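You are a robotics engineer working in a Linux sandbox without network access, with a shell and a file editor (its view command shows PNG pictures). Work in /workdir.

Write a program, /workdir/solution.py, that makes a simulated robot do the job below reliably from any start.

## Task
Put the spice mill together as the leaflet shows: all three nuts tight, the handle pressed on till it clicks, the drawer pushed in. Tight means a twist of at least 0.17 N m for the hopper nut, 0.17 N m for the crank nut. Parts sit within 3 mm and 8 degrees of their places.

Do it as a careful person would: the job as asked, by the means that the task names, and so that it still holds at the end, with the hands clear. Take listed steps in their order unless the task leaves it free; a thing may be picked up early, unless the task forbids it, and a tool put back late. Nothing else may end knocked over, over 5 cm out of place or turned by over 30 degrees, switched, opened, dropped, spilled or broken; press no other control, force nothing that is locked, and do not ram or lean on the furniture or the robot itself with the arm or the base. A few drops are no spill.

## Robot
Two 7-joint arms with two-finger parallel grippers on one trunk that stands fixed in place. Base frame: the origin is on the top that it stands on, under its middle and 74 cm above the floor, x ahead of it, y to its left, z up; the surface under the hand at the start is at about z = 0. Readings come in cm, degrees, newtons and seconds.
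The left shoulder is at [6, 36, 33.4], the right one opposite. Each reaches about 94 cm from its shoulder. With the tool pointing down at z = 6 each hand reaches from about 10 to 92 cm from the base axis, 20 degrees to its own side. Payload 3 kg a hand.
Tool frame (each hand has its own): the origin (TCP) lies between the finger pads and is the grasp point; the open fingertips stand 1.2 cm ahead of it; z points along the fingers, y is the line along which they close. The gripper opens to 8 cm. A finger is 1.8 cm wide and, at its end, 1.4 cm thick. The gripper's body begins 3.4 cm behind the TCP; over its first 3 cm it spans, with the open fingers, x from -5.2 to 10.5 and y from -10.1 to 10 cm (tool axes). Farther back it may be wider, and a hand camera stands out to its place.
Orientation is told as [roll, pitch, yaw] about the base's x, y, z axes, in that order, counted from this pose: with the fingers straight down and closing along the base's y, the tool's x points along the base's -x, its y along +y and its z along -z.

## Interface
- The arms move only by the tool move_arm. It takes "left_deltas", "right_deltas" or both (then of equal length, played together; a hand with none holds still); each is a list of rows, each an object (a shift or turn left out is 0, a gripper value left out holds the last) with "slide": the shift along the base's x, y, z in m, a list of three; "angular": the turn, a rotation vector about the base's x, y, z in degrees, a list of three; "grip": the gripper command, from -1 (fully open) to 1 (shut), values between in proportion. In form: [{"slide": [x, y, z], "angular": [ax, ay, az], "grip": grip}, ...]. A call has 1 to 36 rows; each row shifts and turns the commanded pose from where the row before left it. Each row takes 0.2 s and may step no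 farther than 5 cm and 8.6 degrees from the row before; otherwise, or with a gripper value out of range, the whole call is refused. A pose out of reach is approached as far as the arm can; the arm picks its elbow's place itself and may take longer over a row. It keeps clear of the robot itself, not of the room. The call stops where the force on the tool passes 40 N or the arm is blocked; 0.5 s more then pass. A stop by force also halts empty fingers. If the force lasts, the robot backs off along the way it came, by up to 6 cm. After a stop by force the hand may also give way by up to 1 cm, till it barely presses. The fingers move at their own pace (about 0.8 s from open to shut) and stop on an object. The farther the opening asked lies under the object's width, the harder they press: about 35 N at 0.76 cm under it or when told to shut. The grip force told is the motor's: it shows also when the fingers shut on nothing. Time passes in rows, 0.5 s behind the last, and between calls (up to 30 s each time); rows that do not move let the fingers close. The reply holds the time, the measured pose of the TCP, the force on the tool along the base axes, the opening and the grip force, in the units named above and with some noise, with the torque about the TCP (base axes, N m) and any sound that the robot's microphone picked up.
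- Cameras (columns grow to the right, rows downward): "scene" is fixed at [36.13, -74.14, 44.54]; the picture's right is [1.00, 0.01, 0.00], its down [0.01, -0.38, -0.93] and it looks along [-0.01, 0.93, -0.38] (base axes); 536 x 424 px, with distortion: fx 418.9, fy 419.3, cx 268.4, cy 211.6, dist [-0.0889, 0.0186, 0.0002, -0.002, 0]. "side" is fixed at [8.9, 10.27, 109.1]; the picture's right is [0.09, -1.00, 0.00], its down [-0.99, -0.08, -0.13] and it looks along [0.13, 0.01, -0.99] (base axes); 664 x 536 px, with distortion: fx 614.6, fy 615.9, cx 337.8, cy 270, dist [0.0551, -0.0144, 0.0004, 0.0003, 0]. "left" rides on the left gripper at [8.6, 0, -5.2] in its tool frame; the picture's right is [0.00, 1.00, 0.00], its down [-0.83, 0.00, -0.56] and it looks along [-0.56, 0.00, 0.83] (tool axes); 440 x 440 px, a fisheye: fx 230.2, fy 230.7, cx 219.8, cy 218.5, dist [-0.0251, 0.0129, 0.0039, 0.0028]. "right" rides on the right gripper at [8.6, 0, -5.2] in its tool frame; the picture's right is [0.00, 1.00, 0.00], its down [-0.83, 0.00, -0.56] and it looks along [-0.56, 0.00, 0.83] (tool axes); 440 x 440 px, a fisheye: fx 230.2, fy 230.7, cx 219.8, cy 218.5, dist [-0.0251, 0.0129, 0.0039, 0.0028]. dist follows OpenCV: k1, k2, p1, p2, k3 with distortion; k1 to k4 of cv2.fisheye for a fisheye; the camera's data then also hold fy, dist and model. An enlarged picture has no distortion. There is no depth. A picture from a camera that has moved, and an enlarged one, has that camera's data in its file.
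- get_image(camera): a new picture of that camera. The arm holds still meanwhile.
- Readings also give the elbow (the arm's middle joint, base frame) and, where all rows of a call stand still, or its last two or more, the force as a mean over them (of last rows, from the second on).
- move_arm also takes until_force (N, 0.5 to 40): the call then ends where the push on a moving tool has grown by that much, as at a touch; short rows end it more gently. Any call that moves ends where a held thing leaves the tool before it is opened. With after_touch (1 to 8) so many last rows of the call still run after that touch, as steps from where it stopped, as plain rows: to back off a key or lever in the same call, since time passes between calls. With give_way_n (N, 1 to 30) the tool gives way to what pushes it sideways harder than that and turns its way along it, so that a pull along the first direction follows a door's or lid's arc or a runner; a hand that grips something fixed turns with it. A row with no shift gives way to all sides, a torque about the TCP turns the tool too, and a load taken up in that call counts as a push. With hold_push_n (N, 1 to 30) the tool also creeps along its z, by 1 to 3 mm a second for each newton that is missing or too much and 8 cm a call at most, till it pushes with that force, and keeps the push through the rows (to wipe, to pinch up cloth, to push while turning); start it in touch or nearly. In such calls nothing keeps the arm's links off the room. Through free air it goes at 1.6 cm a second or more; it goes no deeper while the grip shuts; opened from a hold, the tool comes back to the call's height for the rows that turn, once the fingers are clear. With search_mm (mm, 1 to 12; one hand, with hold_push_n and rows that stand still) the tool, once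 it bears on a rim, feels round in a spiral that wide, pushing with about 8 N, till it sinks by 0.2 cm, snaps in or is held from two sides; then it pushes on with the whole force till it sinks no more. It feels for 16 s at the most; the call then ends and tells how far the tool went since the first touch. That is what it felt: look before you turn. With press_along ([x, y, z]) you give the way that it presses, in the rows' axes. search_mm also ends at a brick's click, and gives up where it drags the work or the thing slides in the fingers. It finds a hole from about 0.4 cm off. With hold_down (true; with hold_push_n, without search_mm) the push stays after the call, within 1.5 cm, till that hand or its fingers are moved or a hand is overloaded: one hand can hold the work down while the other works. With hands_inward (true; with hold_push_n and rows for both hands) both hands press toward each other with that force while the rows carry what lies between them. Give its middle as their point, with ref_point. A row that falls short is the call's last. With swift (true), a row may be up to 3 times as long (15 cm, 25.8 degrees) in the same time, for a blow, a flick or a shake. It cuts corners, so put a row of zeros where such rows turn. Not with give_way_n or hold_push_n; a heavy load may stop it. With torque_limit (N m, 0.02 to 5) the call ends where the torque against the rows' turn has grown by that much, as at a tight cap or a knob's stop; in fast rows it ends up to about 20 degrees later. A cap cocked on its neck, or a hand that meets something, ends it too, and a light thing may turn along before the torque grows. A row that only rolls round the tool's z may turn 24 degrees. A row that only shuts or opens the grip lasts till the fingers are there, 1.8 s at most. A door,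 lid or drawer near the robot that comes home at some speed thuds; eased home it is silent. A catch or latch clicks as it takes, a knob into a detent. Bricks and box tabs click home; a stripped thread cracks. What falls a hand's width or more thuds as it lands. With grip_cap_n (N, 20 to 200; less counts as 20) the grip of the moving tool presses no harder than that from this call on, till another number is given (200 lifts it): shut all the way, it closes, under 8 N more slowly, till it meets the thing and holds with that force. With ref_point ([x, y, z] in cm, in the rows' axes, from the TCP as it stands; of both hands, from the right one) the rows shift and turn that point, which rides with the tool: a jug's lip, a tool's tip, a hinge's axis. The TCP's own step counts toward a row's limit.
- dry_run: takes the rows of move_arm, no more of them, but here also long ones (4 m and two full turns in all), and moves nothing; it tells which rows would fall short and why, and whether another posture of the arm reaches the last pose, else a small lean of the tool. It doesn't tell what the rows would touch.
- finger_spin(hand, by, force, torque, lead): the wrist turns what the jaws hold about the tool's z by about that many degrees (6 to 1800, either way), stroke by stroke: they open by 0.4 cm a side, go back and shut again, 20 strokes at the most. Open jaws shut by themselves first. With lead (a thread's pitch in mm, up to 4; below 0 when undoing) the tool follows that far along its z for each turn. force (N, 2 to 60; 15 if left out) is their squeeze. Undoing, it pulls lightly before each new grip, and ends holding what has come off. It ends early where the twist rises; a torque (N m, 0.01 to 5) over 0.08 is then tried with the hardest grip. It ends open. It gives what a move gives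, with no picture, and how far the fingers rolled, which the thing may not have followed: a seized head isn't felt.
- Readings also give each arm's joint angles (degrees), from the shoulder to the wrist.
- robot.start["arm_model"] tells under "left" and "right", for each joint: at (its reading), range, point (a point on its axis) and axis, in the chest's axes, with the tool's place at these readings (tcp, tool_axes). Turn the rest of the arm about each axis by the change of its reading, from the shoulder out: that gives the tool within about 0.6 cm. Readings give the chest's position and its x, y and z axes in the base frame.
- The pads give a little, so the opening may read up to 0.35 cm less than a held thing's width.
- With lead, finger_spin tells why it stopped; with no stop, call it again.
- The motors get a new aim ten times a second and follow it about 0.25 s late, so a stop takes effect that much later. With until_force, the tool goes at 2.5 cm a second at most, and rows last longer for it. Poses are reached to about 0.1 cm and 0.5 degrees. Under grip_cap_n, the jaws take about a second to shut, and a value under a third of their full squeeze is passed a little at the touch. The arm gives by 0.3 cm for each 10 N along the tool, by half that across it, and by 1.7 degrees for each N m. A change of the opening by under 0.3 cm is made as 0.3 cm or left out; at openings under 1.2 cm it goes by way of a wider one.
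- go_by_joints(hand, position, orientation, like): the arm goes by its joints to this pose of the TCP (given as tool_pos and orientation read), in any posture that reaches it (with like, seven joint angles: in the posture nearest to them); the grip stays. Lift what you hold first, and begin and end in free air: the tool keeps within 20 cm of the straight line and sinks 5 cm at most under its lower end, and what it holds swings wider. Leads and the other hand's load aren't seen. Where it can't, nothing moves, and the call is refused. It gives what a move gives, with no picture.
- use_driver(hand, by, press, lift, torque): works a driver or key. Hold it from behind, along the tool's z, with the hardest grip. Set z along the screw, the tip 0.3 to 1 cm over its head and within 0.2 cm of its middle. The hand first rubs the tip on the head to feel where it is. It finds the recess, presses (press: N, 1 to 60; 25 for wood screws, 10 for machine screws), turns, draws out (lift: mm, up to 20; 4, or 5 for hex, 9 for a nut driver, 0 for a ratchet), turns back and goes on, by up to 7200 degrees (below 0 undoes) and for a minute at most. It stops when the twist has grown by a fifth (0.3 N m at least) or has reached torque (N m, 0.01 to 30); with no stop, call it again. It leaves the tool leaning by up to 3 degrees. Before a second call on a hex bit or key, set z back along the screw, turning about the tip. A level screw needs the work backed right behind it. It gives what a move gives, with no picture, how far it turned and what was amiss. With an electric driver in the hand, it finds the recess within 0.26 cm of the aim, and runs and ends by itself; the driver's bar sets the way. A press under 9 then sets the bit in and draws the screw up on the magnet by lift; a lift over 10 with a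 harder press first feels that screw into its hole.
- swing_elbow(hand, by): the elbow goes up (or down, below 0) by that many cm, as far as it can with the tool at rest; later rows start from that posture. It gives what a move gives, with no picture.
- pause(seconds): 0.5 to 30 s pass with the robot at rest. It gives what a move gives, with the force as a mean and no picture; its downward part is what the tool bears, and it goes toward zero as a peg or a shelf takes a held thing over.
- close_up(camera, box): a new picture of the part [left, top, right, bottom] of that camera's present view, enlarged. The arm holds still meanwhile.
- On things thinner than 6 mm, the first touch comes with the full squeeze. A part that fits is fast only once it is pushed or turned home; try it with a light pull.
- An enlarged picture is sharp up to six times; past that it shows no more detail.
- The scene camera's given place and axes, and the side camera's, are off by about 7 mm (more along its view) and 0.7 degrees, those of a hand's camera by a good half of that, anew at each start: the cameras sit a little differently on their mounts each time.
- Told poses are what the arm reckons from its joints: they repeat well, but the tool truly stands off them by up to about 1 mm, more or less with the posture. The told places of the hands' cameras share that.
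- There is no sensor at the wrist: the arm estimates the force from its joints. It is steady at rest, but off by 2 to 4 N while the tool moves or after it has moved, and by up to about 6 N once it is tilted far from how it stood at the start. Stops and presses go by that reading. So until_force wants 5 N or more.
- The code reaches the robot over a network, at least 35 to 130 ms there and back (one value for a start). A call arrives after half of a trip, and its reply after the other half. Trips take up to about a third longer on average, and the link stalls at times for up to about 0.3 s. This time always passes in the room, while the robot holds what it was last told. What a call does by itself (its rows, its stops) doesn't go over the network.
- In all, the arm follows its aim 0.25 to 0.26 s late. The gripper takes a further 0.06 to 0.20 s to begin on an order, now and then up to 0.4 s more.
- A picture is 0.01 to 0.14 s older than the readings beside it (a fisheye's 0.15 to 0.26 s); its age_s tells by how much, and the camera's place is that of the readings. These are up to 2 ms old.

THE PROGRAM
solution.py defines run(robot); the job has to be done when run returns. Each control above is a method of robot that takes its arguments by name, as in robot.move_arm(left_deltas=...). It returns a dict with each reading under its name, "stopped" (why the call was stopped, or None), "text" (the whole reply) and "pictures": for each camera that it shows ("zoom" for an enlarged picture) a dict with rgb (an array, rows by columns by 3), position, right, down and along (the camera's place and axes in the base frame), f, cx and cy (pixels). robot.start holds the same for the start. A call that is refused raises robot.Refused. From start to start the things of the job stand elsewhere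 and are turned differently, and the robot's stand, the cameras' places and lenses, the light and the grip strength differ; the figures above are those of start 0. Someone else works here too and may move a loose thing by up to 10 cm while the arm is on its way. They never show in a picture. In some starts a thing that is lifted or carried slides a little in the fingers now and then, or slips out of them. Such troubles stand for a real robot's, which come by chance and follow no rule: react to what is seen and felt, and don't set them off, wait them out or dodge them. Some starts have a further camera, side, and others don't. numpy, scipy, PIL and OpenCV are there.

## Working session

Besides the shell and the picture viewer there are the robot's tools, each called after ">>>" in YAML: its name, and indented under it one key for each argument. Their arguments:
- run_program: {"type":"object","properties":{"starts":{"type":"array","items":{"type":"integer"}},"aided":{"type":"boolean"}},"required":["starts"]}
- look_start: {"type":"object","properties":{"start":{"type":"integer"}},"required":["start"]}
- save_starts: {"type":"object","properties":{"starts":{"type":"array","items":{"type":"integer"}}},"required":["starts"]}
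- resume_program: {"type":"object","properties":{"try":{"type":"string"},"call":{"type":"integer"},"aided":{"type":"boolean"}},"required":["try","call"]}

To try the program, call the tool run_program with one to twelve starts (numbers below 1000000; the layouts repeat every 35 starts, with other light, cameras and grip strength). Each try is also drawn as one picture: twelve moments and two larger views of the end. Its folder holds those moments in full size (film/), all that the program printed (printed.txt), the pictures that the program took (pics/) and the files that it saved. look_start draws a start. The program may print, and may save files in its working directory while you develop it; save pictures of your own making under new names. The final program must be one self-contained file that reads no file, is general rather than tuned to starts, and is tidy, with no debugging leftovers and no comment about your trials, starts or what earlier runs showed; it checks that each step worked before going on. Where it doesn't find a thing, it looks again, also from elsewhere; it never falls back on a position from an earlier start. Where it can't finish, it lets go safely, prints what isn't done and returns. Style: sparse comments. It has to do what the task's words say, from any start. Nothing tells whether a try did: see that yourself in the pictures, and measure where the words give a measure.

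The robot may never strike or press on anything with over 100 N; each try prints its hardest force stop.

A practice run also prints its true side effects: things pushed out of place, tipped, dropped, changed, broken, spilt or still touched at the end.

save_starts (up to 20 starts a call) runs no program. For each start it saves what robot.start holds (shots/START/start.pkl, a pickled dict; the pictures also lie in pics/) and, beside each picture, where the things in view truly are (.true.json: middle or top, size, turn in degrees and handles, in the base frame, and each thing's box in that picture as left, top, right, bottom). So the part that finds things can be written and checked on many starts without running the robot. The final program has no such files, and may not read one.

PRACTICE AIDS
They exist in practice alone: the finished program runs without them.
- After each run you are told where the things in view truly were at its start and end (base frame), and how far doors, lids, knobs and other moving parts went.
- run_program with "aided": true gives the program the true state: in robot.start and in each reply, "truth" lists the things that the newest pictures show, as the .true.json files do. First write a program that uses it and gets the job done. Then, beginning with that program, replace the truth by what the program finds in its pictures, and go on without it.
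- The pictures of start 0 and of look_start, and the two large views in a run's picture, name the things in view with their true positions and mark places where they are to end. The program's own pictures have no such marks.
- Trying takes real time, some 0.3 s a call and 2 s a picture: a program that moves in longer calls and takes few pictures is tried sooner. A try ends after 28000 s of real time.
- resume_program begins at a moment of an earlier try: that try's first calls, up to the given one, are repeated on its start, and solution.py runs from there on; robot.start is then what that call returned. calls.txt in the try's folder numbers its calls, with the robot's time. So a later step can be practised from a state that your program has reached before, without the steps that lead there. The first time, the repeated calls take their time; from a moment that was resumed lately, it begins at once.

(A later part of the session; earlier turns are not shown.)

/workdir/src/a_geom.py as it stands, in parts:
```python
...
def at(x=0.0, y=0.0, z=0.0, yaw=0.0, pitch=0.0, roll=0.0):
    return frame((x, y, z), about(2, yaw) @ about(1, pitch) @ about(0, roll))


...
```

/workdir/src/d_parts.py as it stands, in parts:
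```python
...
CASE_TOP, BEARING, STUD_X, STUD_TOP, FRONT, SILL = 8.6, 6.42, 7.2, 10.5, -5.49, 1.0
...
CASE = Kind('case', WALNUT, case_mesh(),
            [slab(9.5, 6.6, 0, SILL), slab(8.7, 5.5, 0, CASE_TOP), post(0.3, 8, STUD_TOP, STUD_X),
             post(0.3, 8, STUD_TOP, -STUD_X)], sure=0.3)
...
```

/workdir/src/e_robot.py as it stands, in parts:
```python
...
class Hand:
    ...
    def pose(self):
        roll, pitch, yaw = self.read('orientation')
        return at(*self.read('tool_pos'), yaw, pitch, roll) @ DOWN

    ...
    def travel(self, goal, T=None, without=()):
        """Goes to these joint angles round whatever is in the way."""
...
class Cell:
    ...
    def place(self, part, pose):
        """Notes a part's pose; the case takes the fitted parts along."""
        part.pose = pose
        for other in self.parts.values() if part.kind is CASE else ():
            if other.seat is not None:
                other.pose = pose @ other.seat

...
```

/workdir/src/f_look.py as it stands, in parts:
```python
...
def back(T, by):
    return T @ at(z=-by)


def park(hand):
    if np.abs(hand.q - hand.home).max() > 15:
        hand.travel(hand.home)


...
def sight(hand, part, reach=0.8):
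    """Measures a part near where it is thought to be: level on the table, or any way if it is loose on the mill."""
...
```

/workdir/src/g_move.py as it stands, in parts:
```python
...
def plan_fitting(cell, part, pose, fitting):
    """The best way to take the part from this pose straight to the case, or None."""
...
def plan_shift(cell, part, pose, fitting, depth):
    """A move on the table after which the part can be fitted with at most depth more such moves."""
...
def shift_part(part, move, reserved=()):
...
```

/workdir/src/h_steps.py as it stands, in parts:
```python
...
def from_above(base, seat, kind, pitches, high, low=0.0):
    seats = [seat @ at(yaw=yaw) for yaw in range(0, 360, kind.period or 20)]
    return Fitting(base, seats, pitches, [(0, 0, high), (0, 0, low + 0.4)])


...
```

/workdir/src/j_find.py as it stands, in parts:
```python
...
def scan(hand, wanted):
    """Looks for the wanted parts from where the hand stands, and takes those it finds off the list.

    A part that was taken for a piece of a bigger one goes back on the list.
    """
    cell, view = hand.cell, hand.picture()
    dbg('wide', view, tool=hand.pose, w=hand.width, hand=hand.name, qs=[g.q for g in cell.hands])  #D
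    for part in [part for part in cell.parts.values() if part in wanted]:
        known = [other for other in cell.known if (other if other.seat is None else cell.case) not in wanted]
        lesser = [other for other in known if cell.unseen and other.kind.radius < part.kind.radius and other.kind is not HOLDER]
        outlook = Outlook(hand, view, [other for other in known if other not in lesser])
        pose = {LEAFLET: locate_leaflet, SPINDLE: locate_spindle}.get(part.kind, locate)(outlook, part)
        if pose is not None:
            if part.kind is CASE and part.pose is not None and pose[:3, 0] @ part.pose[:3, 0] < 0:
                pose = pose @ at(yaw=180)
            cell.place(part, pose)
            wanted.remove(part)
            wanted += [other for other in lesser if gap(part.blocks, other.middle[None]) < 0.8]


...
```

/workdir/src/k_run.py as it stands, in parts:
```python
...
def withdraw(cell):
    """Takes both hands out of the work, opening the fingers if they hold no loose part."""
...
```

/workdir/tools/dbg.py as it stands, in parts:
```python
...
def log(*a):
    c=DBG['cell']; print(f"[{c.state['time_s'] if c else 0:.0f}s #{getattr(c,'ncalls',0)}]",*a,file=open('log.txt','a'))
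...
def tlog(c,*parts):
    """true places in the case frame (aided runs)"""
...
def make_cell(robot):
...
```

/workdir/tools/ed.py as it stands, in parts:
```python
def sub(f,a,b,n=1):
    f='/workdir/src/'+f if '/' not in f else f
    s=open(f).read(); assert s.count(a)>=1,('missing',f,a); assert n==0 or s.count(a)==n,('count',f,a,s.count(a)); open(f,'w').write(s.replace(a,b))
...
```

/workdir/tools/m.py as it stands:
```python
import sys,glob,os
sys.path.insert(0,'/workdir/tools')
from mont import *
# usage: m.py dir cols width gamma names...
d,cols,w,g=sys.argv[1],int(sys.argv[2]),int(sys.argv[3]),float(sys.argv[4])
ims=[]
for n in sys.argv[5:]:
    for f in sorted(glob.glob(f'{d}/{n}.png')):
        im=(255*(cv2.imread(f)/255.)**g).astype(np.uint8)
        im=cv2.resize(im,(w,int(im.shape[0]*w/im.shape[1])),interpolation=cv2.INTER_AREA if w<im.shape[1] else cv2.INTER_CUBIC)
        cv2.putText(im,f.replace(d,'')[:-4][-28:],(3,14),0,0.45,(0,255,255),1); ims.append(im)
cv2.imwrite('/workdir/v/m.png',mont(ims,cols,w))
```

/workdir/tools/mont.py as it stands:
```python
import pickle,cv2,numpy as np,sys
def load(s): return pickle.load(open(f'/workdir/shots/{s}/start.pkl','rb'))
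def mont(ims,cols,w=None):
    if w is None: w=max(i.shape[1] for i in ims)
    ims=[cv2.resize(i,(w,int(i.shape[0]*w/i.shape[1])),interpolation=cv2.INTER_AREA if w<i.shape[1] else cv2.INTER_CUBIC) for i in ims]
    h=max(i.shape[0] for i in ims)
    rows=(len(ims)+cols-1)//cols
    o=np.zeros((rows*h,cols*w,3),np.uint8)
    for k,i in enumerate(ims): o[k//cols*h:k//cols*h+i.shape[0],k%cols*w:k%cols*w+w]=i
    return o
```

```bash
cd /workdir; cat src/f_look.py; ls runs/057_start13 | grep -E "^d0[0-9][0-9].*png" | sed -n 30,75p | tr '\n' ' '
```

```text
# ---------------------------------------------------------------- looking

def back(T, by):
    return T @ at(z=-by)


def park(hand):
    if np.abs(hand.q - hand.home).max() > 15:
        hand.travel(hand.home)


def go_to_any(cell, poses):
    """Brings the handier hand to the handiest of these poses, the first ones preferred, and returns it."""
    plans = []
    for hand in cell.hands:
        room = hand.room(alone=True)
        for rank, T in enumerate(poses):
            plan = room.follow([T])
            if plan:
                cost = plan[0] + norm(plan[1][0] - hand.q) / 100 + rank / len(poses) + 3 * bool(hand.held)
                plans.append((cost, hand, T, plan[1][0]))
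    if not plans:
        raise Failed('no hand gets there to look')
    _, hand, T, q = min(plans, key=best)
    park(hand.other)
    hand.travel(q, T)
    return hand


def look_at(cell, point, distance, slant, yaws):
    """Aims a hand's camera at the point, looking down at this slant in one of these directions."""
    aim = at(*-apply(CAMERA, distance * Z))
    return go_to_any(cell, [at(*point, yaw, 34 - slant) @ DOWN @ aim for yaw in yaws])


def screens_for(hand, part):
    others = [p for p in hand.cell.parts.values() if p not in (part, hand.held) and p.pose is not None
              and p.kind is not LEAFLET and norm(p.middle - part.middle) < p.kind.radius + part.kind.radius + 3]
    return hand.screens + [(p.kind.mesh, p.pose) for p in others]


def sight(hand, part, reach=0.8):
    """Measures a part near where it is thought to be: level on the table, or any way if it is loose on the mill."""
    kind, screens, start = part.kind, screens_for(hand, part), part.pose
    view, eye = hand.zoom(part.points, reach + 0.3), (hand.pose @ CAMERA)[:3, 3]
    perched = part.seat is None and start[2, 3] > 5
    swing = min(np.degrees(reach / kind.radius), 15) if kind.period or abs(start[2, 2]) < 0.5 else 0
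    middle, T = part.middle, shifted(start, -start[2, 3] * Z * (kind is CASE))
    poses = [frame(middle, turn(tilt + a * Z)) @ shifted(T, -middle)
             for a in np.unique(np.linspace(-swing, swing, 5)) for tilt in grid(14 * perched, 7)]
    found = search(view, part.mesh, poses, grid(reach, reach / 6, np.eye(3)[:2 + perched]), reach / 6, screens, 1 + 2 * perched)
    spread = (0.3, 0.3, 0.05 if kind is CASE else 0.15, 4 * perched, 4 * perched, swing)
    score, pose = max((refine([view], part.mesh, T, spread, 0.2, screens, pivot=kind.middle) for _, T in found or [(0, T)]),
                      key=best)
    dbg('sight ' + kind.name, view, [(part.mesh, pose)], screens, kind=kind.name, tool=hand.pose, w=hand.width)  #D
    if kind is not CASE and start[2, 3] < 5:
        pose = shifted(pose, (middle - eye) / (middle - eye)[2] * (start - pose)[2, 3])
    log('sight', kind.name, round(score, 2), fmt(pose), 'moved', fmt(inv(part.pose) @ pose))  #D
    if score < kind.sure:
        raise Failed(f'the {kind.name} is not where it was')
    hand.cell.place(part, pose)


def showing(hand, part, T):
    """How much of the part's outline the hand's camera would see with the tool at T."""
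    view = copy.copy(hand.cell.lenses[hand.name])
    view.told = T @ CAMERA
    screens = [(mesh, T @ inv(hand.pose) @ S) for mesh, S in hand.screens]
    return len(traced(view, part.mesh, part.pose, screens)[0]) / 500


def peek(hand, part):
    """Measures the part from a little aside, if there is a place where the hand's load does not hide it."""
    here, room = hand.pose, hand.room()
    ways = [[here, shifted(here, z * Z), shifted(here, part.pose[:3, :3] @ (x, y, z))]
            for x, y, z in itertools.product((-12, -8, 0, 8, 12), (0, 5), (8, 16))]
    views = sorted(((showing(hand, part, way[-1]), way) for way in ways), key=best, reverse=True)
    way = next((way for share, way in views if share > 0.1 and room.follow(way, hand.q)), None)
    if way:
        for T in way[1:]:
            hand.line(T, 2.0)
        sight(hand, part)
        for T in way[-2::-1]:
            hand.line(T, 2.0)


def offset_along(hand, part, way, reach):
    """How far a fitted part stands off its seat along this way; infinite if it is not seen there."""
    mesh, screens = part.kind.mesh, screens_for(hand, part)
    view = hand.zoom(np.r_[part.points, part.points + reach * way], 0.6)
    found = search(view, mesh, [part.pose], np.arange(-0.2, reach, 0.1)[:, None] * way, 0.12, screens, 2)
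    spread = (*(0.06 + 0.2 * np.abs(way)), 1, 1, 2)
    score, pose = max([(0.0, part.pose)] + [refine([view], mesh, T, spread, 0.15, screens) for _, T in found], key=best)
    log('offset', part.kind.name, round(score, 2), fmt(inv(part.pose) @ pose))  #D
    dbg('seat ' + part.kind.name, view, [(mesh, pose)], screens, kind=part.kind.name, tool=hand.pose, w=hand.width)  #D
    return (pose - part.pose)[:3, 3] @ way if score >= part.kind.sure else np.inf


def inspect(hand):
    """Measures how the held part sits in the fingers, and tells whether it is seen well."""
    part, tool = hand.held, hand.pose
    T, screens, mesh = tool @ hand.grasp, hand.screens[:1], part.kind.mesh
    points = apply(T, mesh.points)
    view = hand.zoom(points, 0.6)

    def fitted(pose, swing):
        spread, pivot = (0.2, 0.1, 0.2, swing / 3, swing, swing / 2), apply(inv(pose), tool[:3, 3])
        score, pose = refine([view], mesh, pose, spread, 0.25, screens, tool[:3, :3], pivot)
        slid = norm(apply(pose @ inv(T), tool[:3, 3]) - tool[:3, 3])
        risen = max(0, apply(pose - T, part.kind.middle)[2] - 0.4)
        return score - 0.015 * slid - 0.1 * risen - norm(turn_between(T, pose)) / 500 - swing / 100, pose

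    score, part.pose = max(fitted(T, 0), fitted(T, 3), key=best)
    if score < 0.6:
        down = unit(tool[2, 1] * tool[:3, 1] - Z)
        shifts = np.concatenate([grid(1.1, 0.15, (tool[:3, 0], tool[:3, 2])) + k * down for k in range(4)])
        view = view if score > part.kind.sure + 0.1 else hand.zoom(np.r_[points, points + 3 * down], 1)
        found = [search(view, mesh, [tool @ at(pitch=pitch) @ hand.grasp for pitch in pitches], shifts, 0.15, screens, 2)
                 for pitches in (range(-8, 9, 4), range(12, 40, 5), range(-37, -11, 5), range(42, 90, 6), range(-84, -40, 6))]
        others = [fitted(pose, 4) for _, pose in itertools.chain(*found)]
        score, part.pose = max([(score, part.pose)] + [(s - 0.02, pose) for s, pose in others], key=best)
    log('inspect', part.kind.name, round(score, 2), 'change', fmt(inv(tool) @ part.pose @ inv(hand.grasp)), dbg_held(part))  #D
    dbg('held ' + part.kind.name, view, [(mesh, part.pose)], screens, kind=part.kind.name, tool=tool, w=hand.width, before=T)  #D
    # The drawer fits closely, and how it was taken is known better than a picture shows it.
    if score >= part.kind.sure and not (part.kind is DRAWER and alike(T, part.pose, 0.45, 3.5)):
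        hand.grasp = inv(tool) @ part.pose
    return score >= part.kind.sure


def calibrate(hand):
    """Finds the camera's true place on the hand from views of the case."""
    cell, case = hand.cell, hand.cell.parts['case']
    park(hand.other)
    room, views, stations = hand.room(), [], []
    spins = np.array([-160, -45, 70])
    for shift in grid(12, 4):
        plan = room.follow([at(*(case.pose[:3, 3] + shift)[:2], 24) @ DOWN])
        if plan and room.clearance(np.c_[np.tile(plan[1][0, :6], (3, 1)), spins]).min() > 1:
            stations.append((plan[0] + norm(shift) / 6, shift, plan[1][0]))
    pairs = [(a[0] + b[0] / 2 + norm(a[2] - b[2]) / 100, a[2], b[2]) for a in stations for b in stations if norm(a[1] - b[1]) > 7]
    if not pairs:
        raise Failed(f'the {hand.name} hand does not get over the case')
    _, first, second = min(pairs, key=best)
    for q in [np.r_[first[:6], last] for last in sorted(spins, key=lambda a: -abs(a - second[6]))] + [second]:
        hand.travel(q)
        views.append(hand.zoom(case.points, 2))
    x = None
    for reach in (1.2, 0.3):
        x, score = fit(views, CASE.mesh, lambda x, _: case.pose @ at(x[6], x[7], 0, x[8]), [0.5] * 8 + [2], reach,
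                       mount_of=lambda x: nudge(x[:6]), start=x)
    hand.mount = nudge(x[:6])
    cell.place(case, case.pose @ at(x[6], x[7], 0, x[8]))
    log('calibrated', hand.name, x.round(3), round(score, 2))  #D
d030_sight_case.png d031_held_spindle.png d032_seat_spindle.png d033_sight_burr_ring.png d034_held_burr_ring.png d035_sight_case.png d036_held_burr_ring.png d037_sight_case.png d038_held_burr_ring.png d039_seat_burr_ring.png d040_sight_hopper.png d041_wide.png d042_far_case.png d043_wide.png d044_far_hopper.png d045_sight_hopper.png d046_held_hopper.png d047_sight_case.png d048_held_hopper.png d049_sight_case.png d050_held_hopper.png d051_seat_hopper.png d052_sight_hopper_nut.png d053_held_hopper_nut.png d054_wide.png d055_far_case.png d056_sight_hopper_nut.png d057_wide.png d058_far_hopper_nut.png d059_sight_hopper_nut.png d060_held_hopper_nut.png d061_sight_case.png d062_held_hopper_nut.png d063_sight_case.png d064_held_hopper_nut.png d065_seat_hopper_nut.png d066_sight_case.png d067_sight_case.png d068_seat_hopper_nut.png d069_wide.png d070_far_case.png d071_sight_case.png d072_sight_case.png d073_seat_hopper_nut.png d074_wide.png d075_far_case.png 
```

```bash
cd /workdir; python3 tools/m.py runs/057_start13 4 380 1.0 d052_sight_hopper_nut d053_held_hopper_nut d059_sight_hopper_nut d060_held_hopper_nut d065_seat_hopper_nut d068_seat_hopper_nut d058_far_hopper_nut d056_sight_hopper_nut
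```

```text
(no output)
```

View /workdir/v/m.png

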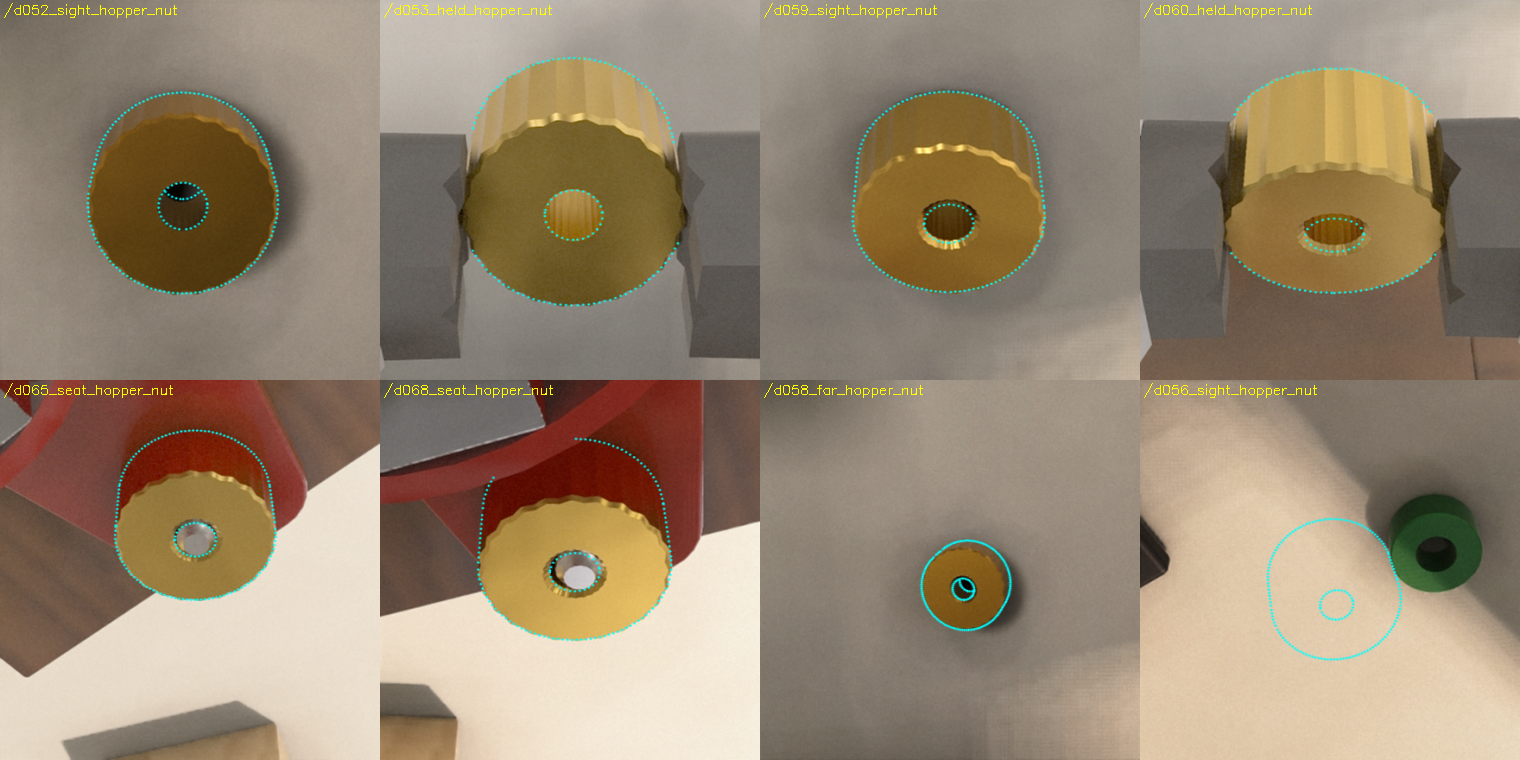

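```bash
cd /workdir; cat tools/x_5.py; echo ------; cat tools/x_9.py | head -50; echo ------; cat tools/build.py; echo -----; cat tools/dbg.py
```

```text
def run(robot):
    cell=make_cell(robot); steps=STEPS[FIRST:]
    try: assemble(cell,steps)
    except Failed as why: print(f'stopping: {why}')
    clear_away(cell)
    print('not done:',[t for t,_,_ in steps])
------
def run(robot):
    cell=make_cell(robot); nut=cell.parts['hopper nut']
    hand,strokes=choose_turner(cell,nut); park(hand.other); over_nut(hand,strokes); swing=30
    M=[None]
    def centre():
        hand.grip(3.4); hand.line(frame(nut_centre(nut)+5*Z,strokes[1][:3,:3])); sight(hand,cell.case); M[0]=frame(nut_centre(nut),strokes[1][:3,:3]); hand.settle(shifted(M[0],2.5*Z))
    def yaw():
        for cam in (hand.name,'scene'):
            cell.call('get_image',camera=cam)
            t=[t for t in DBG['truth'] if t['name']=='hopper nut' and norm(nut.middle-t['centre'])<2]; c=[t['yaw'] for t in DBG['truth'] if t['name']=='spice mill case']
            if t and c: return int(wrap(t[0]['yaw']-c[0]-195))
    def start(dz=0,a=None):
        hand.grip(3.4); hand.settle(shifted(M[0]@at(yaw=-swing if a is None else a),dz*Z))
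    def undo():
        for k in range(20):
            if yaw()>=4: break
            start(.2,20); hand.play([{'grip':1}]+roll(47,24)); hand.grip(3.4)
        log('undone',k,yaw())
    log('yaw0',yaw())
    O={'grip':opening(3.0)}; S={'grip':1}; R=lambda a,**k:{'angular':[0,0,a],**k}
    pats={'pulse':[S,R(-23.9),{},R(-23.9),{},R(-23.9),{},O]+[R(23.9)]*3,
          'impact':[R(-23.9,grip=1),R(-23.9),R(-23.9),O]+[R(23.9)]*3,
          'plain':[S]+[R(-23.9)]*3+[O]+[R(23.9)]*3,
          'plainwait':[S]+[R(-23.9)]*3+[{},{},O]+[R(23.9)]*3,
          'saw':[S,R(-23.9),R(-23.9),R(6),R(-23.9),R(-5.9),{},O]+[R(23.9)]*3}
    for name,p in pats.items():
        centre(); undo(); centre(); out=[]
        for k in range(8):
            start(0,-36); r=hand.play(p*2); out.append(yaw())
        log(name,out,hand.pose[2,3],r['stopped'])
    centre(); undo(); centre(); start(0,0); r=hand.play([S,{},{}],grip_cap_n=100); log('cap',brief(r,hand.name)); r=hand.play([O],grip_cap_n=200)
    for k in range(3):
        start(0.1,0); r=cell.call('finger_spin',hand=hand.name,by=90,force=30,torque=.4); log('spin',yaw(),brief(r,hand.name))
    hand.grip(3.4); hand.line(back(hand.pose,5))
------
import sys,glob,re
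final='--final' in sys.argv
extra=[a for a in sys.argv[1:] if a.endswith('.py')]
ck=[a for a in sys.argv[1:] if a.endswith('.pkl')]
def source(final=False,extra=()):
    s=''.join(open(f).read() for f in sorted(glob.glob('/workdir/src/*.py')))
    if final: s=''.join(l for l in s.splitlines(True) if not l.rstrip().endswith('#D'))
    else: s+=open('/workdir/tools/dbg.py').read()+''.join(open(f).read() for f in extra)
    return s.rstrip()+'\n'
if __name__=='__main__':
    s=source(final,extra)
    import json; s=s.replace('LAYOUTS=None','LAYOUTS='+repr({k:[{a:t[a] for a in('name','centre','yaw')} for t in v] for k,v in json.load(open('/workdir/truth_all.json')).items()}))
    if ck:
        import base64,pickle; b=open(ck[0],'rb').read(); s=s.replace('RESUME=None','RESUME='+repr(base64.b64encode(b))); s=s.replace('FIRST:',(re.findall(r'ck_(\d+)',ck[0]) or ['0'])[0]+':'); print('resume at call',pickle.loads(b)['ncalls'])
    compile(s,'solution.py','exec'); open('/workdir/solution.py','w').write(s); print(len(s.splitlines()),'lines')
-----

# ---- debugging (not in the final build)
import pickle, time, warnings
warnings.filterwarnings('ignore',message='Gimbal')
np.set_printoptions(suppress=True,linewidth=200)
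DBG=dict(n=0,cell=None,save=True)
def fmt(T): return f"{T[:3,3].round(2)} ypr{(Rotation.from_matrix(T[:3,:3]).as_euler('ZYX',degrees=True).round(1)+0)}"
def log(*a):
    c=DBG['cell']; print(f"[{c.state['time_s'] if c else 0:.0f}s #{getattr(c,'ncalls',0)}]",*a,file=open('log.txt','a'))
def overlay(v,items,screens=(),scale=1.0):
    g=np.clip(np.log(.5)/np.log(np.clip(np.median(v.rgb)/255,.05,.9)),.55,1.2)
    im=cv2.resize((255*(v.rgb[:,:,::-1]/255.)**g).astype(np.uint8),None,fx=scale,fy=scale,interpolation=cv2.INTER_CUBIC)
    for (mesh,T),col in zip(items,itertools.cycle([(255,255,0),(255,0,255),(0,255,0)])):
        p,_=traced(v,mesh,T,screens,130)
        for u in (v.project(apply(T,p))+.5)*scale-.5: cv2.circle(im,tuple((u*16).round().astype(int)),12,col,-1,cv2.LINE_AA,4)
    return im
def dbg(name,v,items=(),screens=(),**more):
    if not DBG['save']: return
    DBG['n']+=1; name=f"d{DBG['n']:03d}_{name.replace(' ','_')}"
    cv2.imwrite(name+'.png',overlay(v,items,screens))
    d=dict(rgb=v.rgb,told=v.told,mount=v.mount,focal=v.focal,centre=v.centre,lens=v.lens,dist=v.dist,poses=[T for _,T in items],**more)
    pickle.dump(d,open(name+'.pkl','wb'))
def mkview(d,mount=None):
    T=d['told']; return View(dict(rgb=d['rgb'],position=T[:3,3],right=T[:3,0],down=T[:3,1],along=T[:3,2],f=d['focal'][0],fy=d['focal'][1],cx=d['centre'][0],cy=d['centre'][1],model=d.get('lens'),dist=d.get('dist')),d.get('mount',np.eye(4)) if mount is None else mount)
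def brief(r,h):
    t=[l for l in r['text'].splitlines() if not l.startswith(('left_','right_','chest','time_s','stops so far')) and 'joints allow' not in l]
    return f"pos{r[h+'_tool_pos']} o{r[h+'_orientation']} F{r[h+'_force']} M{r[h+'_moment']} w{r[h+'_width']} g{r[h+'_grip_force']}"
TRUE={'spice mill case':(CASE,at()),'mill hopper':(HOPPER,at()),'burr spindle':(SPINDLE,at(z=.8)),'spindle holder':(HOLDER,at()),'burr ring':(RING,at()),'spindle collar':(COLLAR,at()),'hopper nut':(NUT,at()),'crank nut':(CAP,at()),'crank handle':(HANDLE,at(-1.75,0,1.4,pitch=94)),'mill crank':(CRANK,at(-3.58)),'mill drawer':(DRAWER,at(0,-3.3)),'mill leaflet':(LEAFLET,at(0,-9.6))}
def true_parts(things):
    P={}
    for t in things:
        k,o=TRUE[t['name']]; n=k.name if k.name not in P else k.name+' 2'
        P[n]=Part(k,at(*t['centre'][:2],0,t['yaw'])@o)
    if 'holder' not in P and 'spindle' in P: P['holder']=Part(HOLDER,P['spindle'].pose@at(z=-.8))
    return P
def dbg_call(cell,control,arguments,reply):
    DBG['cell']=cell; cell.ncalls=getattr(cell,'ncalls',0)+1
    if 'left_tool_pos' in reply:
        t=[l for l in reply['text'].splitlines() if not l.startswith(('left_','right_','chest','time_s','stops so far')) and 'joints allow' not in l]
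        if t: log(control,'says',t)
    true_things(cell)
    if 'truth' in reply: DBG['truth']=reply['truth']['things'] if isinstance(reply['truth'],dict) else reply['truth']; moved(cell,DBG['truth'])
def watch(c):
    if 'truth' in DBG and DBG.get('watch',True): c.call('get_image',camera='scene')
def moved(c,things):
    for t in things:
        k=TRUE.get(t['name'],(0,))[0]; ps=[p for p in c.parts.values() if p.kind is k and p.pose is not None]
        if not ps or any(h.held in ps for h in c.hands) or (t['centre'][2]>5.5 and k not in(SPINDLE,LEAFLET)) or any(p.seat is not None for p in ps if k is not NUT): continue
        d=min(norm((p.middle if k is not LEAFLET else apply(p.pose,(0,9.6,13.3)))[:2]-t['centre'][:2]) for p in ps); key=(t['name'],round(d/3))
        if d>1.6 and key not in DBG.setdefault('seen',set()):
            DBG['seen'].add(key); log('MOVED',t['name'],round(d,1),t['centre'],t['yaw'],t['tilt'],[h.pose[:3,3].round().tolist() for h in c.hands])
def tlog(c,*parts):
    """true places in the case frame (aided runs)"""
    if 'truth' not in DBG: return
    c.call('get_image',camera='scene'); th=DBG['truth']
    cs=[t for t in th if t['name']=='spice mill case']
    for t in th:
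        if any(TRUE.get(t['name'],(0,))[0] is p.kind and norm(p.middle-t['centre'])<6 for p in parts):
            C=at(*cs[0]['centre'][:2],0,cs[0]['yaw']) if cs else c.case.pose
            log('  TRUE',t['name'],'rel',apply(inv(C),t['centre']).round(2),'yaw',round(wrap(t['yaw']-yaw_of(C))),'tilt',t['tilt'],t['foot_top_z'])
KINDS={k.name:k for k in (CASE,HOLDER,SPINDLE,RING,HOPPER,NUT,COLLAR,CRANK,CAP,HANDLE,DRAWER,LEAFLET)}
def checkpoint(c,name):
    if not DBG['save']: return
    c.call('pause',seconds=.5); c.model=getattr(c,'model',None) or {k:c.robot.start[k] for k in('arm_model','chest position')}
    d=dict(model=c.model,lenses={n:dict(rgb=np.zeros((2,2,3),np.uint8),size=v.size,told=v.told,focal=v.focal,centre=v.centre,lens=v.lens,dist=v.dist) for n,v in c.lenses.items()},
           parts={n:(p.kind.name,p.pose,p.seat) for n,p in c.parts.items()},ncalls=c.ncalls,
           hands=[(h.mount,h.home,next((n for n,p in c.parts.items() if p is h.held),None),h.grasp,h.span) for h in c.hands])
    pickle.dump(d,open(f'ck_{name}.pkl','wb')); log('CHECKPOINT',name)
def make_cell(robot):
    if RESUME is None:
        c=Cell(robot); c.model={k:robot.start[k] for k in('arm_model','chest position')}; return c
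    import base64; d=pickle.loads(base64.b64decode(RESUME))
    robot.start.update(d['model']); robot.start['pictures']={}
    c=Cell(robot); c.model=d['model']; c.ncalls=d['ncalls']
    for n,l in d['lenses'].items(): c.lenses[n]=mkview(l); c.lenses[n].size=l['size']
    for n,(k,pose,seat) in d['parts'].items(): c.parts[n]=Part(KINDS[k],pose); c.parts[n].seat=seat
    if c.parts['hopper'].seat is not None: c.case.mesh=MILL.mesh
    for p in c.parts.values():
        if p.kind in(NUT,CAP) and p.seat is not None: p.to_turn=0
    for h,(h.mount,h.home,held,h.grasp,h.span) in zip(c.hands,d['hands']): h.held=c.parts.get(held)
    return c
def layout_truth(robot):
    th=robot.start['truth']; th=th['things'] if isinstance(th,dict) else th
    def d(L): return sum(min(norm(np.array(t['centre'])-u['centre']) for u in L if u['name']==t['name']) for t in th if t['name'] in TRUE and 'holder' not in t['name'])
    k=min(LAYOUTS,key=lambda k:d(LAYOUTS[k])); log('layout',k,round(d(LAYOUTS[k]),1)); return LAYOUTS[k]
LAYOUTS=None
RESUME=None
def true_things(c):
    if not hasattr(c,'things'):
        c.things=layout_truth(c.robot) if 'truth' in c.robot.start and LAYOUTS else []
    return c.things
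def dbg_found(o,part,view,first,score,pose):
    if pose is None: return
    c=o.hand.cell; k=part.kind; ok=o.suits(k,pose) if k not in(LEAFLET,) else None
    ps=[p for p in true_parts(true_things(c)).values() if p.kind is k]; err=''
    if ps:
        p=min(ps,key=lambda p:norm(p.middle-apply(pose,k.middle))); d=norm(p.middle-apply(pose,k.middle))
        a=abs(wrap(yaw_of(pose)-yaw_of(p.pose),k.period)) if k.period else angle_between(pose[:3,2],p.pose[:3,2])
        err=f"{'RIGHT' if d<1.5 else 'FALSE'} off {d:.1f} turned {a:.0f}"
    log('found',k.name,round(first,2),round(score,2),ok,np.round(DBG.get('shares',0),2),err,pose[:2,3].round())
    dbg('far '+k.name,view,[(k.mesh,pose)],o.hand.screens,kind=k.name,tool=o.hand.pose,w=o.hand.width,err=err,score=score)
def dbg_survey(c):
    c.model={k:c.robot.start[k] for k in('arm_model','chest position')}
    T=true_parts(true_things(c)); out=[]
    for n,p in c.parts.items():
        ts=[t for t in T.values() if t.kind is p.kind]
        if not ts: continue
        t=min(ts,key=lambda t:norm(t.middle-p.middle)); k=p.kind; d=norm(t.middle-p.middle)
        a=abs(wrap(yaw_of(t.pose)-yaw_of(p.pose),k.period)) if k.period else angle_between(t.pose[:3,2],p.pose[:3,2])
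        if d>.4 or a>5: out.append(f'{n} {d:.1f} {a:.0f}')
    log('SURVEY',out); checkpoint(c,'cal')
def dbg_held(part):
    ts=[t for t in DBG.get('truth',()) if TRUE.get(t['name'],(0,))[0] is part.kind]
    if not ts: return ''
    t=min(ts,key=lambda t:norm(part.middle-t['centre']))
    return f"err {norm(part.middle-t['centre']):.1f} tilt {t['tilt']}/{angle_between(part.pose[:3,2],Z):.0f}"
def ylog(c,nut):
    if 'truth' not in DBG: return
    for cam in ('scene','left','right'):
        c.call('get_image',camera=cam); th=DBG['truth']
        t=[t for t in th if t['name']==nut.kind.name and norm(nut.middle-t['centre'])<2]; b=[t['yaw'] for t in th if t['name']==('spice mill case' if nut.kind is NUT else 'mill crank')]
        if t and b: return log('NUTYAW',nut.kind.name,round(wrap(t[0]['yaw']-b[0])),c.case.pose[:2,3].round(2))
```

```bash
cd /workdir; cat src/e_robot.py
```

```text
# ---------------------------------------------------------------- the robot

CAMERA = frame((8.6, 0, -5.2), unit(np.array([[0, 1, 0], [-0.827, 0, -0.562], [-0.562, 0, 0.827]])).T)


def opening(width):
    return float(np.clip(1 - width / 4, -1, 1))


class Hand:
    def __init__(self, cell, name):
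        start = cell.robot.start
        self.cell, self.name = cell, name
        self.arm = Kinematics(start['arm_model'][name], np.array(start['chest position']))
        self.mount = np.eye(4)
        self.held, self.grasp, self.span = None, None, 0.0
        self.way_out = []

    def read(self, what):
        return np.array(self.cell.state[f'{self.name}_{what}'], float)

    @property
    def other(self):
        return next(hand for hand in self.cell.hands if hand is not self)

    @property
    def q(self):
        return self.read('joint angles')

    @property
    def width(self):
        return float(self.read('width'))

    @property
    def pose(self):
        roll, pitch, yaw = self.read('orientation')
        return at(*self.read('tool_pos'), yaw, pitch, roll) @ DOWN

    def riders(self, width=None):
        spheres = finger_spheres(self.width if width is None else width)
        if self.held:
            load = self.held.kind.spheres
            spheres = np.r_[spheres, np.c_[apply(self.grasp, load[:, :3]), load[:, 3]]]
        return spheres

    def room(self, width=None, without=(), alone=False):
        """This arm's room; alone: as it will be once the other arm is parked."""
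        other = self.other
        centres, radii = other.arm.spheres(other.home if alone else other.q, other.riders())
        return Room(self.arm, self.riders(width), self.cell.blocks(without), (centres[0], radii), self.cell)

    def rows(self, T, step=3.0, swing=7.0):
        now = self.pose
        shift, swivel = T[:3, 3] - now[:3, 3], turn_between(now, T)
        count = int(max(norm(shift) / step, norm(swivel) / swing)) + 1
        return [{'slide': list(shift / count / 100), 'angular': list(swivel / count)}] * count

    def move(self, control, **arguments):
        reply = self.cell.call(control, **arguments)
        if self.held and abs(self.width - self.span) > 0.12: log('WIDTH', self.span, self.width)  #D
        if self.held and ('left the tool' in str(reply['stopped']) or self.width < min(0.15, self.span - 0.15)):
            part, self.held = self.held, None
            part.pose = self.pose @ self.grasp
            raise Failed(f'the {part.kind.name} slipped out of the fingers')
        return reply

    def play(self, rows, **options):
        for i in range(0, len(rows), 36):
            reply = self.move('move_arm', **{f'{self.name}_deltas': rows[i:i + 36]}, **options)
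            if reply['stopped']:
                break
        return reply

    def line(self, T, step=3.0, swing=7.0):
        stopped = self.play(self.rows(T, step, swing))['stopped']
        if stopped or norm((self.pose - T)[:3, 3]) > 1:
            raise Failed(f"the {self.name} hand did not get there: {stopped or 'out of reach'}")

    def touch(self, T, step, force):
        """Goes toward T and tells whether it met something on the way."""
        # Friction in the joints reads as a light push while the arm sets off.
        rows, run_up = self.rows(T, step), round(0.3 / step) * (force < 10)
        stretches = (rows[:run_up], 12), (rows[run_up:], force)
        return any(self.play(stretch, until_force=limit)['stopped'] for stretch, limit in stretches if stretch)

    def settle(self, T):
        """Goes to T and takes up what friction in the joints leaves over."""
        self.line(T, 2.0)
        for _ in range(4):
            now = self.pose
            if alike(now, T, 0.05, 0.4):
                break
            self.line(blend(now, T, 0.6))

    def grip(self, width, **options):
        return self.play([{'grip': opening(width)}], **options)

    def hop(self, q, T=None):
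        T = self.arm.tool(q) if T is None else T
        angles = Rotation.from_matrix((T @ DOWN)[:3, :3]).as_euler('xyz', degrees=True)
        try:
            stopped = self.move('go_by_joints', hand=self.name, position=T[:3, 3].tolist(),
                                orientation=angles.tolist(), like=q.tolist())['stopped']
        except self.cell.robot.Refused as why:
            log('REFUSED', self.name, why, self.q, q.round(1), self.other.q)  #D
            for share in np.linspace(self.q, q, 5)[1:]:
                self.line(self.arm.tool(share))
        else:
            if stopped:
                raise Failed(f'the {self.name} arm was stopped: {stopped}')

    def travel(self, goal, T=None, without=()):
        """Goes to these joint angles round whatever is in the way."""
        last, self.way_out = self.q, []
        for point in self.room(without=without).path(last, goal):
            count = int(np.abs(point - last)[:6].max() / 60) + 1
            for q in np.linspace(last, point, count + 1)[1:]:
                self.hop(q, T if np.allclose(q, goal) else None)
            last = point
        self.way_out = [self.pose]
        watch(self.cell)  #D

    def back_out(self):
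        """Returns to where the last travel ended."""
        while self.way_out:
            self.line(self.way_out.pop(), 1.5)

    @property
    def screens(self):
        screens = [(gripper_mesh(self.width), self.pose)]
        return screens + [(self.held.kind.mesh, self.pose @ self.grasp)] if self.held else screens

    def picture(self):
        self.cell.come_to_rest()
        return View(self.cell.call('get_image', camera=self.name)['pictures'][self.name], self.mount)

    def zoom(self, points, margin=1.0):
        """An enlarged picture that holds these points."""
        self.cell.come_to_rest()
        wide = self.cell.lenses[self.name]
        local = apply(inv(self.pose @ CAMERA @ self.mount), points)
        uv = wide.pixels(local)
        half = np.ptp(uv, axis=0).max() / 2 + margin * wide.focal[0] / norm(local).min()
        half = int(np.clip(half, wide.size[0] / 12, wide.size[0] * 0.33))
        middle = np.clip((uv.min(0) + uv.max(0)) / 2, half, wide.size - half).astype(int)
        box = [*(middle - half).tolist(), *(middle + half).tolist()]
        return View(self.cell.call('close_up', camera=self.name, box=box)['pictures']['zoom'], self.mount)


class Cell:
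    """The robot and what it knows of the table."""

    def __init__(self, robot):
        self.robot, self.state = robot, robot.start
        self.hands = [Hand(self, name) for name in HANDS]
        shoulders = [hand.arm.shoulder for hand in self.hands]
        self.stand, self.margins = stand_blocks(shoulders), margin_blocks(shoulders)
        self.lenses = {name: View(picture) for name, picture in robot.start['pictures'].items()}
        self.parts, self.sides, self.unseen = {}, {-1: 66, 1: 66}, []
        self.suspect, self.squeeze, self.moving, self.clicks = None, 0.0, False, 0
        for hand in self.hands:
            T = at(38, 46 * np.sign(hand.arm.shoulder[1]), 54) @ DOWN
            postures = hand.arm.postures(T)
            hand.home = postures[(hand.arm.awkwardness(postures) + norm(postures - hand.q) / 300).argmin()]

    @property
    def case(self):
        return self.parts['case']

    @property
    def known(self):
        held = [hand.held for hand in self.hands]
        return [part for part in self.parts.values() if part.pose is not None and part not in held]

    @property
    def loose(self):
        return [part for part in self.parts.values() if part.kind.holds and part.seat is None]

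    def place(self, part, pose):
        """Notes a part's pose; the case takes the fitted parts along."""
        part.pose = pose
        for other in self.parts.values() if part.kind is CASE else ():
            if other.seat is not None:
                other.pose = pose @ other.seat

    def call(self, control, **arguments):
        reply = getattr(self.robot, control)(**arguments)
        if 'left_tool_pos' in reply:
            self.state = reply
        self.moving = control in ('move_arm', 'go_by_joints')
        self.clicks += any('heard' in line and ('snap' in line or 'click' in line) for line in reply['text'].splitlines())
        dbg_call(self, control, arguments, reply)  #D
        return reply

    def come_to_rest(self):
        """Pictures are older than the readings beside them, so the arm has to have stood still for a moment."""
        if self.moving:
            self.call('pause', seconds=0.5)

    def blocks(self, without=()):
        """The things on the table, the wall behind it, and the sides, of which no more is free than the parts need."""
        for side in (-1, 1):
            self.sides[side] = max([self.sides[side]] + [side * part.middle[1] + 14 for part in self.known])
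        walls = [slab(50, 150, 0, 150, x=123.5)] + [slab(150, 50, 0, 150, y=side * (y + 50)) for side, y in self.sides.items()]
        return walls + self.unseen + [blk for part in self.known if part not in without for blk in part.blocks]
```

```bash
cd /workdir; cat > tools/x_10.py <<'EOF'
def run(robot):
    cell=make_cell(robot)
    for name,h,seat in (('collar',1.1,at(z=13.1)),('hopper nut',1.3,at(STUD_X,0,9.1))):
        part=cell.parts[name]; part.pose=part.pose@at(z=h,roll=180)
        fitting=from_above(cell.case,seat,part.kind,(0,20),5)
        try:
            for depth in (1,0):
                t=time.process_time()
                move=plan_shift(cell,part,part.pose,fitting,depth) or plan_shift(cell,part,part.pose,fitting,depth+1); log('planned',time.process_time()-t,bool(move))
                shift_part(part,move); tlog(cell,part)
            move=plan_fitting(cell,part,part.pose,fitting); hand=move.hand; park(hand.other); hand.travel(move.q_from,back(part.pose@move.grasp,6)); sight(hand,part)
        except Failed as why: log('FAILED',why); withdraw(cell)
EOF
python3 tools/build.py tools/x_10.py runs/057_start13/ck_4.pkl
```

```text
resume at call 202
2599 lines
```

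>>> resume_program:
  try: "057_start13"
  call: 202
  aided: true

```text
start 13: the program crashed; ended at 230 s after 0 calls; force stops 0; side effects: none; picture: runs/058_start13/film.png
truly, at the start (base frame, cm): spice mill case middle [28.2, 7.7, 5.3], turned 93.0 degrees; burr spindle middle [38.5, 30.0, 6.2], turned -110.0 degrees; burr ring middle [24.5, 24.8, 1.2], turned 80.0 degrees; mill hopper middle [28.3, 45.4, 2.3], turned -13.0 degrees; spindle collar middle [14.8, 19.8, 0.6], turned 57.0 degrees; mill crank middle [46.6, 1.1, 1.2], turned 16.0 degrees; mill drawer middle [35.7, -12.5, 1.9], turned 53.0 degrees; hopper nut middle [11.0, 7.0, 0.7], turned 90.0 degrees; hopper nut middle [39.7, 6.9, 0.7], turned -76.0 degrees; crank nut middle [17.6, -4.8, 1.0], turned 39.0 degrees; crank handle middle [19.3, -11.9, 1.3], turned 19.0 degrees; mill leaflet middle [63.1, 6.2, 13.3], turned -90.0 degrees; spindle holder middle [38.5, 30.0, 0.9], turned -110.0 degrees
truly, at the end (base frame, cm): spice mill case middle [28.2, 7.7, 5.3], turned 93.0 degrees; burr spindle middle [28.2, 7.7, 10.8], turned -88.0 degrees; burr ring middle [28.2, 7.7, 8.2], turned -27.0 degrees; mill hopper middle [28.2, 7.7, 10.9], turned -87.0 degrees; spindle collar middle [14.8, 19.8, 0.6], turned 57.0 degrees; mill crank middle [46.6, 1.1, 1.2], turned 16.0 degrees; mill drawer middle [35.7, -12.5, 1.9], turned 53.0 degrees; hopper nut middle [11.0, 7.0, 0.7], turned 90.0 degrees; hopper nut middle [39.7, 6.9, 0.7], turned -76.0 degrees; crank nut middle [17.6, -4.8, 1.0], turned 39.0 degrees; crank handle middle [19.3, -11.9, 1.3], turned 19.0 degrees; spindle holder middle [38.5, 30.0, 0.9], turned -110.0 degrees; mill leaflet middle [63.1,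 6.2, 13.3], turned -90.0 degrees
Traceback (most recent call last):
  File "solution.py", line 2597, in run
    shift_part(part,move); tlog(cell,part)
    ~~~~~~~~~~^^^^^^^^^^^
  File "solution.py", line 1454, in shift_part
    log('shift', part.kind.name, move.hand.name, round(move.cost, 2), fmt(part.pose @ move.grasp @ DOWN), fmt(move.goal))  #D
                                 ^^^^^^^^^
AttributeError: 'NoneType' object has no attribute 'hand'
```

```bash
cd /workdir/tools; cat > /tmp/e1.py <<'EOF'
from ed import *
sub('j_find.py',"""            if part.kind is CASE and part.pose is not None and pose[:3, 0] @ part.pose[:3, 0] < 0:
                pose = pose @ at(yaw=180)
            cell.place(part, pose)
""","""            twins = [pose] if part.pose is None else [pose, pose @ part.kind.twin]
            cell.place(part, min(twins, key=lambda T: T is not pose and np.sum((pose - T)[:3, :3] * part.pose[:3, :3])))
""")
EOF
grep -n "def toppled" -A22 ../src/c_eye.py; grep -n "^def \|^class " ../src/a_geom.py ../src/c_eye.py | cut -d: -f3- | tr '\n' ';'; cat ed.py; sed -n 1,60p lib.py
```

```text
118:    def toppled(self, up):
119-        """The direction in the mesh that is up once it has fallen to rest from standing with this one up."""
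120-        a, b, c = self.triangles.transpose(1, 0, 2)
121-        arms = np.average((a + b + c) / 3, 0, norm(np.cross(b - a, c - a))) - self.points
122-        for _ in range(50):
123-            arm = arms[(arms @ up).argmax()]
124-            up = unit(up - 0.06 * unit(arm - (arm @ up) * up))
125-        return up
126-
127-    def hides(self, eye, points):
128-        corners = (self.triangles - eye).transpose(0, 2, 1)
129-        corners = corners[np.abs(np.linalg.det(corners)) > 1e-6]
130-        rays = (points - eye).astype(np.float32)
131-        a, b, c = (rays @ row.T for row in np.linalg.inv(corners).astype(np.float32).transpose(1, 0, 2))
132-        return ((np.minimum(np.minimum(a, b), c) > -1e-4) & (a + b + c > 1 + 0.08 / norm(rays)[:, None])).any(1)
133-
134-    def outline(self, eye):
135-        """The creases and the contour edges as seen from eye."""
136-        facing = np.einsum('eij,ej->ei', self.normals, self.edges.mean(1) - eye)
137-        return self.edges[self.sharp | (facing.prod(1) < 0)]
138-
139-
140-def traced(view, mesh, T, screens=(), count=300):
class Failed(Exception):;def best(scored):;def norm(v):;def unit(v):;def wrap(angle, period=360):;def about(axis, angle):;def frame(p, R):;def at(x=0.0, y=0.0, z=0.0, yaw=0.0, pitch=0.0, roll=0.0):;def inv(T):;def apply(T, points):;def shifted(T, by):;def turn(vector):;def turn_between(A, B):;def alike(A, B, shift, angle):;def angle_between(a, b):;def heading(v):;def yaw_of(T):;def blend(A, B, s):;class View:;def sample(image, uv):;def saturate(across, along, level=0.04):;class Mesh:;def traced(view, mesh, T, screens=(), count=300):;def drawn(view, T, points, tangents):;def extent(uv):;def matched(view, uv, normal, reach):;def nudge(x):;def fit(views, mesh, pose_of, spread, reach=0.4, screens=(),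 count=300, mount_of=None, start=None):;def grid(reach, step, axes=(X, Y)):;def search(view, mesh, poses, shifts, step, screens=(), keep=1):;def refine(views, mesh, T, spread, reach=0.3, screens=(), axes=np.eye(3), pivot=(0, 0, 0)):;def lifted(outline, z):;def circle(radius, x=0.0, count=36):;def oblong(hx, hy, rounding=0.0, x=0.0, y=0.0):;def polygon(angles, sides):;def regular(angles, count, distance):;def stack(*layers):;def prism(outline, low, high):;def lathe(*profile, x=0.0, count=36):;def sub(f,a,b,n=1):
    f='/workdir/src/'+f if '/' not in f else f
    s=open(f).read(); assert s.count(a)>=1,('missing',f,a); assert n==0 or s.count(a)==n,('count',f,a,s.count(a)); open(f,'w').write(s.replace(a,b))
def between(f,a,b,new):
    s=open('/workdir/src/'+f).read(); i=s.index(a); j=s.index(b,i) if b else len(s)
    open('/workdir/src/'+f,'w').write(s[:i]+new+s[j:])
import sys,glob,pickle,json,os
sys.path.insert(0,'/workdir/tools')
import build
exec(compile(build.source(False),'src','exec'))
from mont import mont
TRUTH=json.load(open('/workdir/truth_all.json'))
def loadd(pat): return [pickle.load(open(f,'rb')) for f in sorted(glob.glob(pat))]
def show(ims,cols=4,w=440,name='m'): cv2.imwrite(f'/workdir/v/{name}.png',mont([cv2.resize(i,(w,w*i.shape[0]//i.shape[1])) for i in ims],cols,w))
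class Stub:
    class Refused(Exception): pass
    def __init__(self,s): self.start=pickle.load(open(f'/workdir/shots/{s%35}/start.pkl','rb'))
def offline(s,ck=None):
    c=Cell(Stub(s)); c.state=dict(c.state); c.parts=true_parts(TRUTH[str(s%35)])
    for h in c.hands: setq(h,h.home)
    if ck:
        d=pickle.load(open(ck,'rb'))
        for n,(k,pose,seat) in d['parts'].items(): c.parts[n]=Part(KINDS[k],pose); c.parts[n].seat=seat
    return c
def setq(h,q):
    T=h.arm.tool(q); s=h.cell.state; s[h.name+'_joint angles']=list(q); s[h.name+'_tool_pos']=list(T[:3,3])
    s[h.name+'_orientation']=list(Rotation.from_matrix((T@DOWN)[:3,:3]).as_euler('xyz',degrees=True))
def why(room,T):
    qs=room.arm.postures(T,6.)
    if not len(qs): return 'noIK'
    g=room.clearance(qs); q=qs[g.argmax()]
    if g.max()>0: return f'ok{g.max():.1f}'
    c,r=room.arm.spheres(q,room.extra); c=c[0]; owner=np.r_[OWNER,[7]*len(room.extra)]; out=[]
    for i,b in enumerate(room.blocks):
        d=block_distance(b,c)-r-np.where(owner<6,1.5,0); k=d.argmin()
        if d[k]<0: out.append(f'blk{b[1].round(1)}:link{owner[k]}#{k}:{d[k]:.1f}')
    for b in room.stand:
        d=np.where(owner>=3,block_distance(b,c)-r-.3,9); k=d.argmin()
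        if d[k]<0: out.append(f'stand{b[1].round(1)}:link{owner[k]}:{d[k]:.1f}')
    return f'{g.max():.1f} '+' '.join(out)
SEATS={'spindle':at(z=5.47),'burr ring':at(z=6.95),'hopper':at(z=8.6),'hopper nut':at(7.2,0,9.1),'hopper nut 2':at(-7.2,0,9.1),'collar':at(z=13.1),'crank':at(z=14.35),'crank nut':at(z=15.15),'handle':at(7.2,0,15.1)}
def built(s,n=9):
    c=offline(s)
    for k in list(SEATS)[:n]: c.parts[k].seat=SEATS[k]
    c.place(c.case,c.case.pose); return c
def short(room,T):
    w=why(room,T).split(' ',1)
    if len(w)==1 or not w[1]: return w[0]
    items=[x for x in w[1].replace('blk','\nblk').replace('stand','\nstand').split('\n') if x]
    return min(items,key=lambda x:float(x.split(':')[-1])).strip()
def wide_views(runs=('031_start20','031_start21','032_start21','035_start2'),starts=range(35)):
    """(label, layout, view, screens, joint angles)"""
    for s in starts:
        c=Cell(Stub(s))
        for h in c.hands: yield f's{s}{h.name[0]}',s,c.lenses[h.name],h.screens,h.name,[g.q for g in c.hands]
    for r in runs:
        for f in sorted(glob.glob(f'/workdir/runs/{r}/d*_wide.pkl')):
            d=pickle.load(open(f,'rb')); s=int(f.split('/')[-2].split('start')[1])%35
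            yield f.split('/')[-2]+os.path.basename(f)[:4],s,mkview(d),[(gripper_mesh(d['w']),d['tool'])],d['hand'],d['qs']
def silhouette(v,mesh,T):
    m=np.zeros(v.rgb.shape[:2],np.uint8)
    for t in (v.project(apply(T,mesh.triangles))*16).round().astype(np.int32): cv2.fillConvexPoly(m,t,1,cv2.LINE_8,4)
    return m
```

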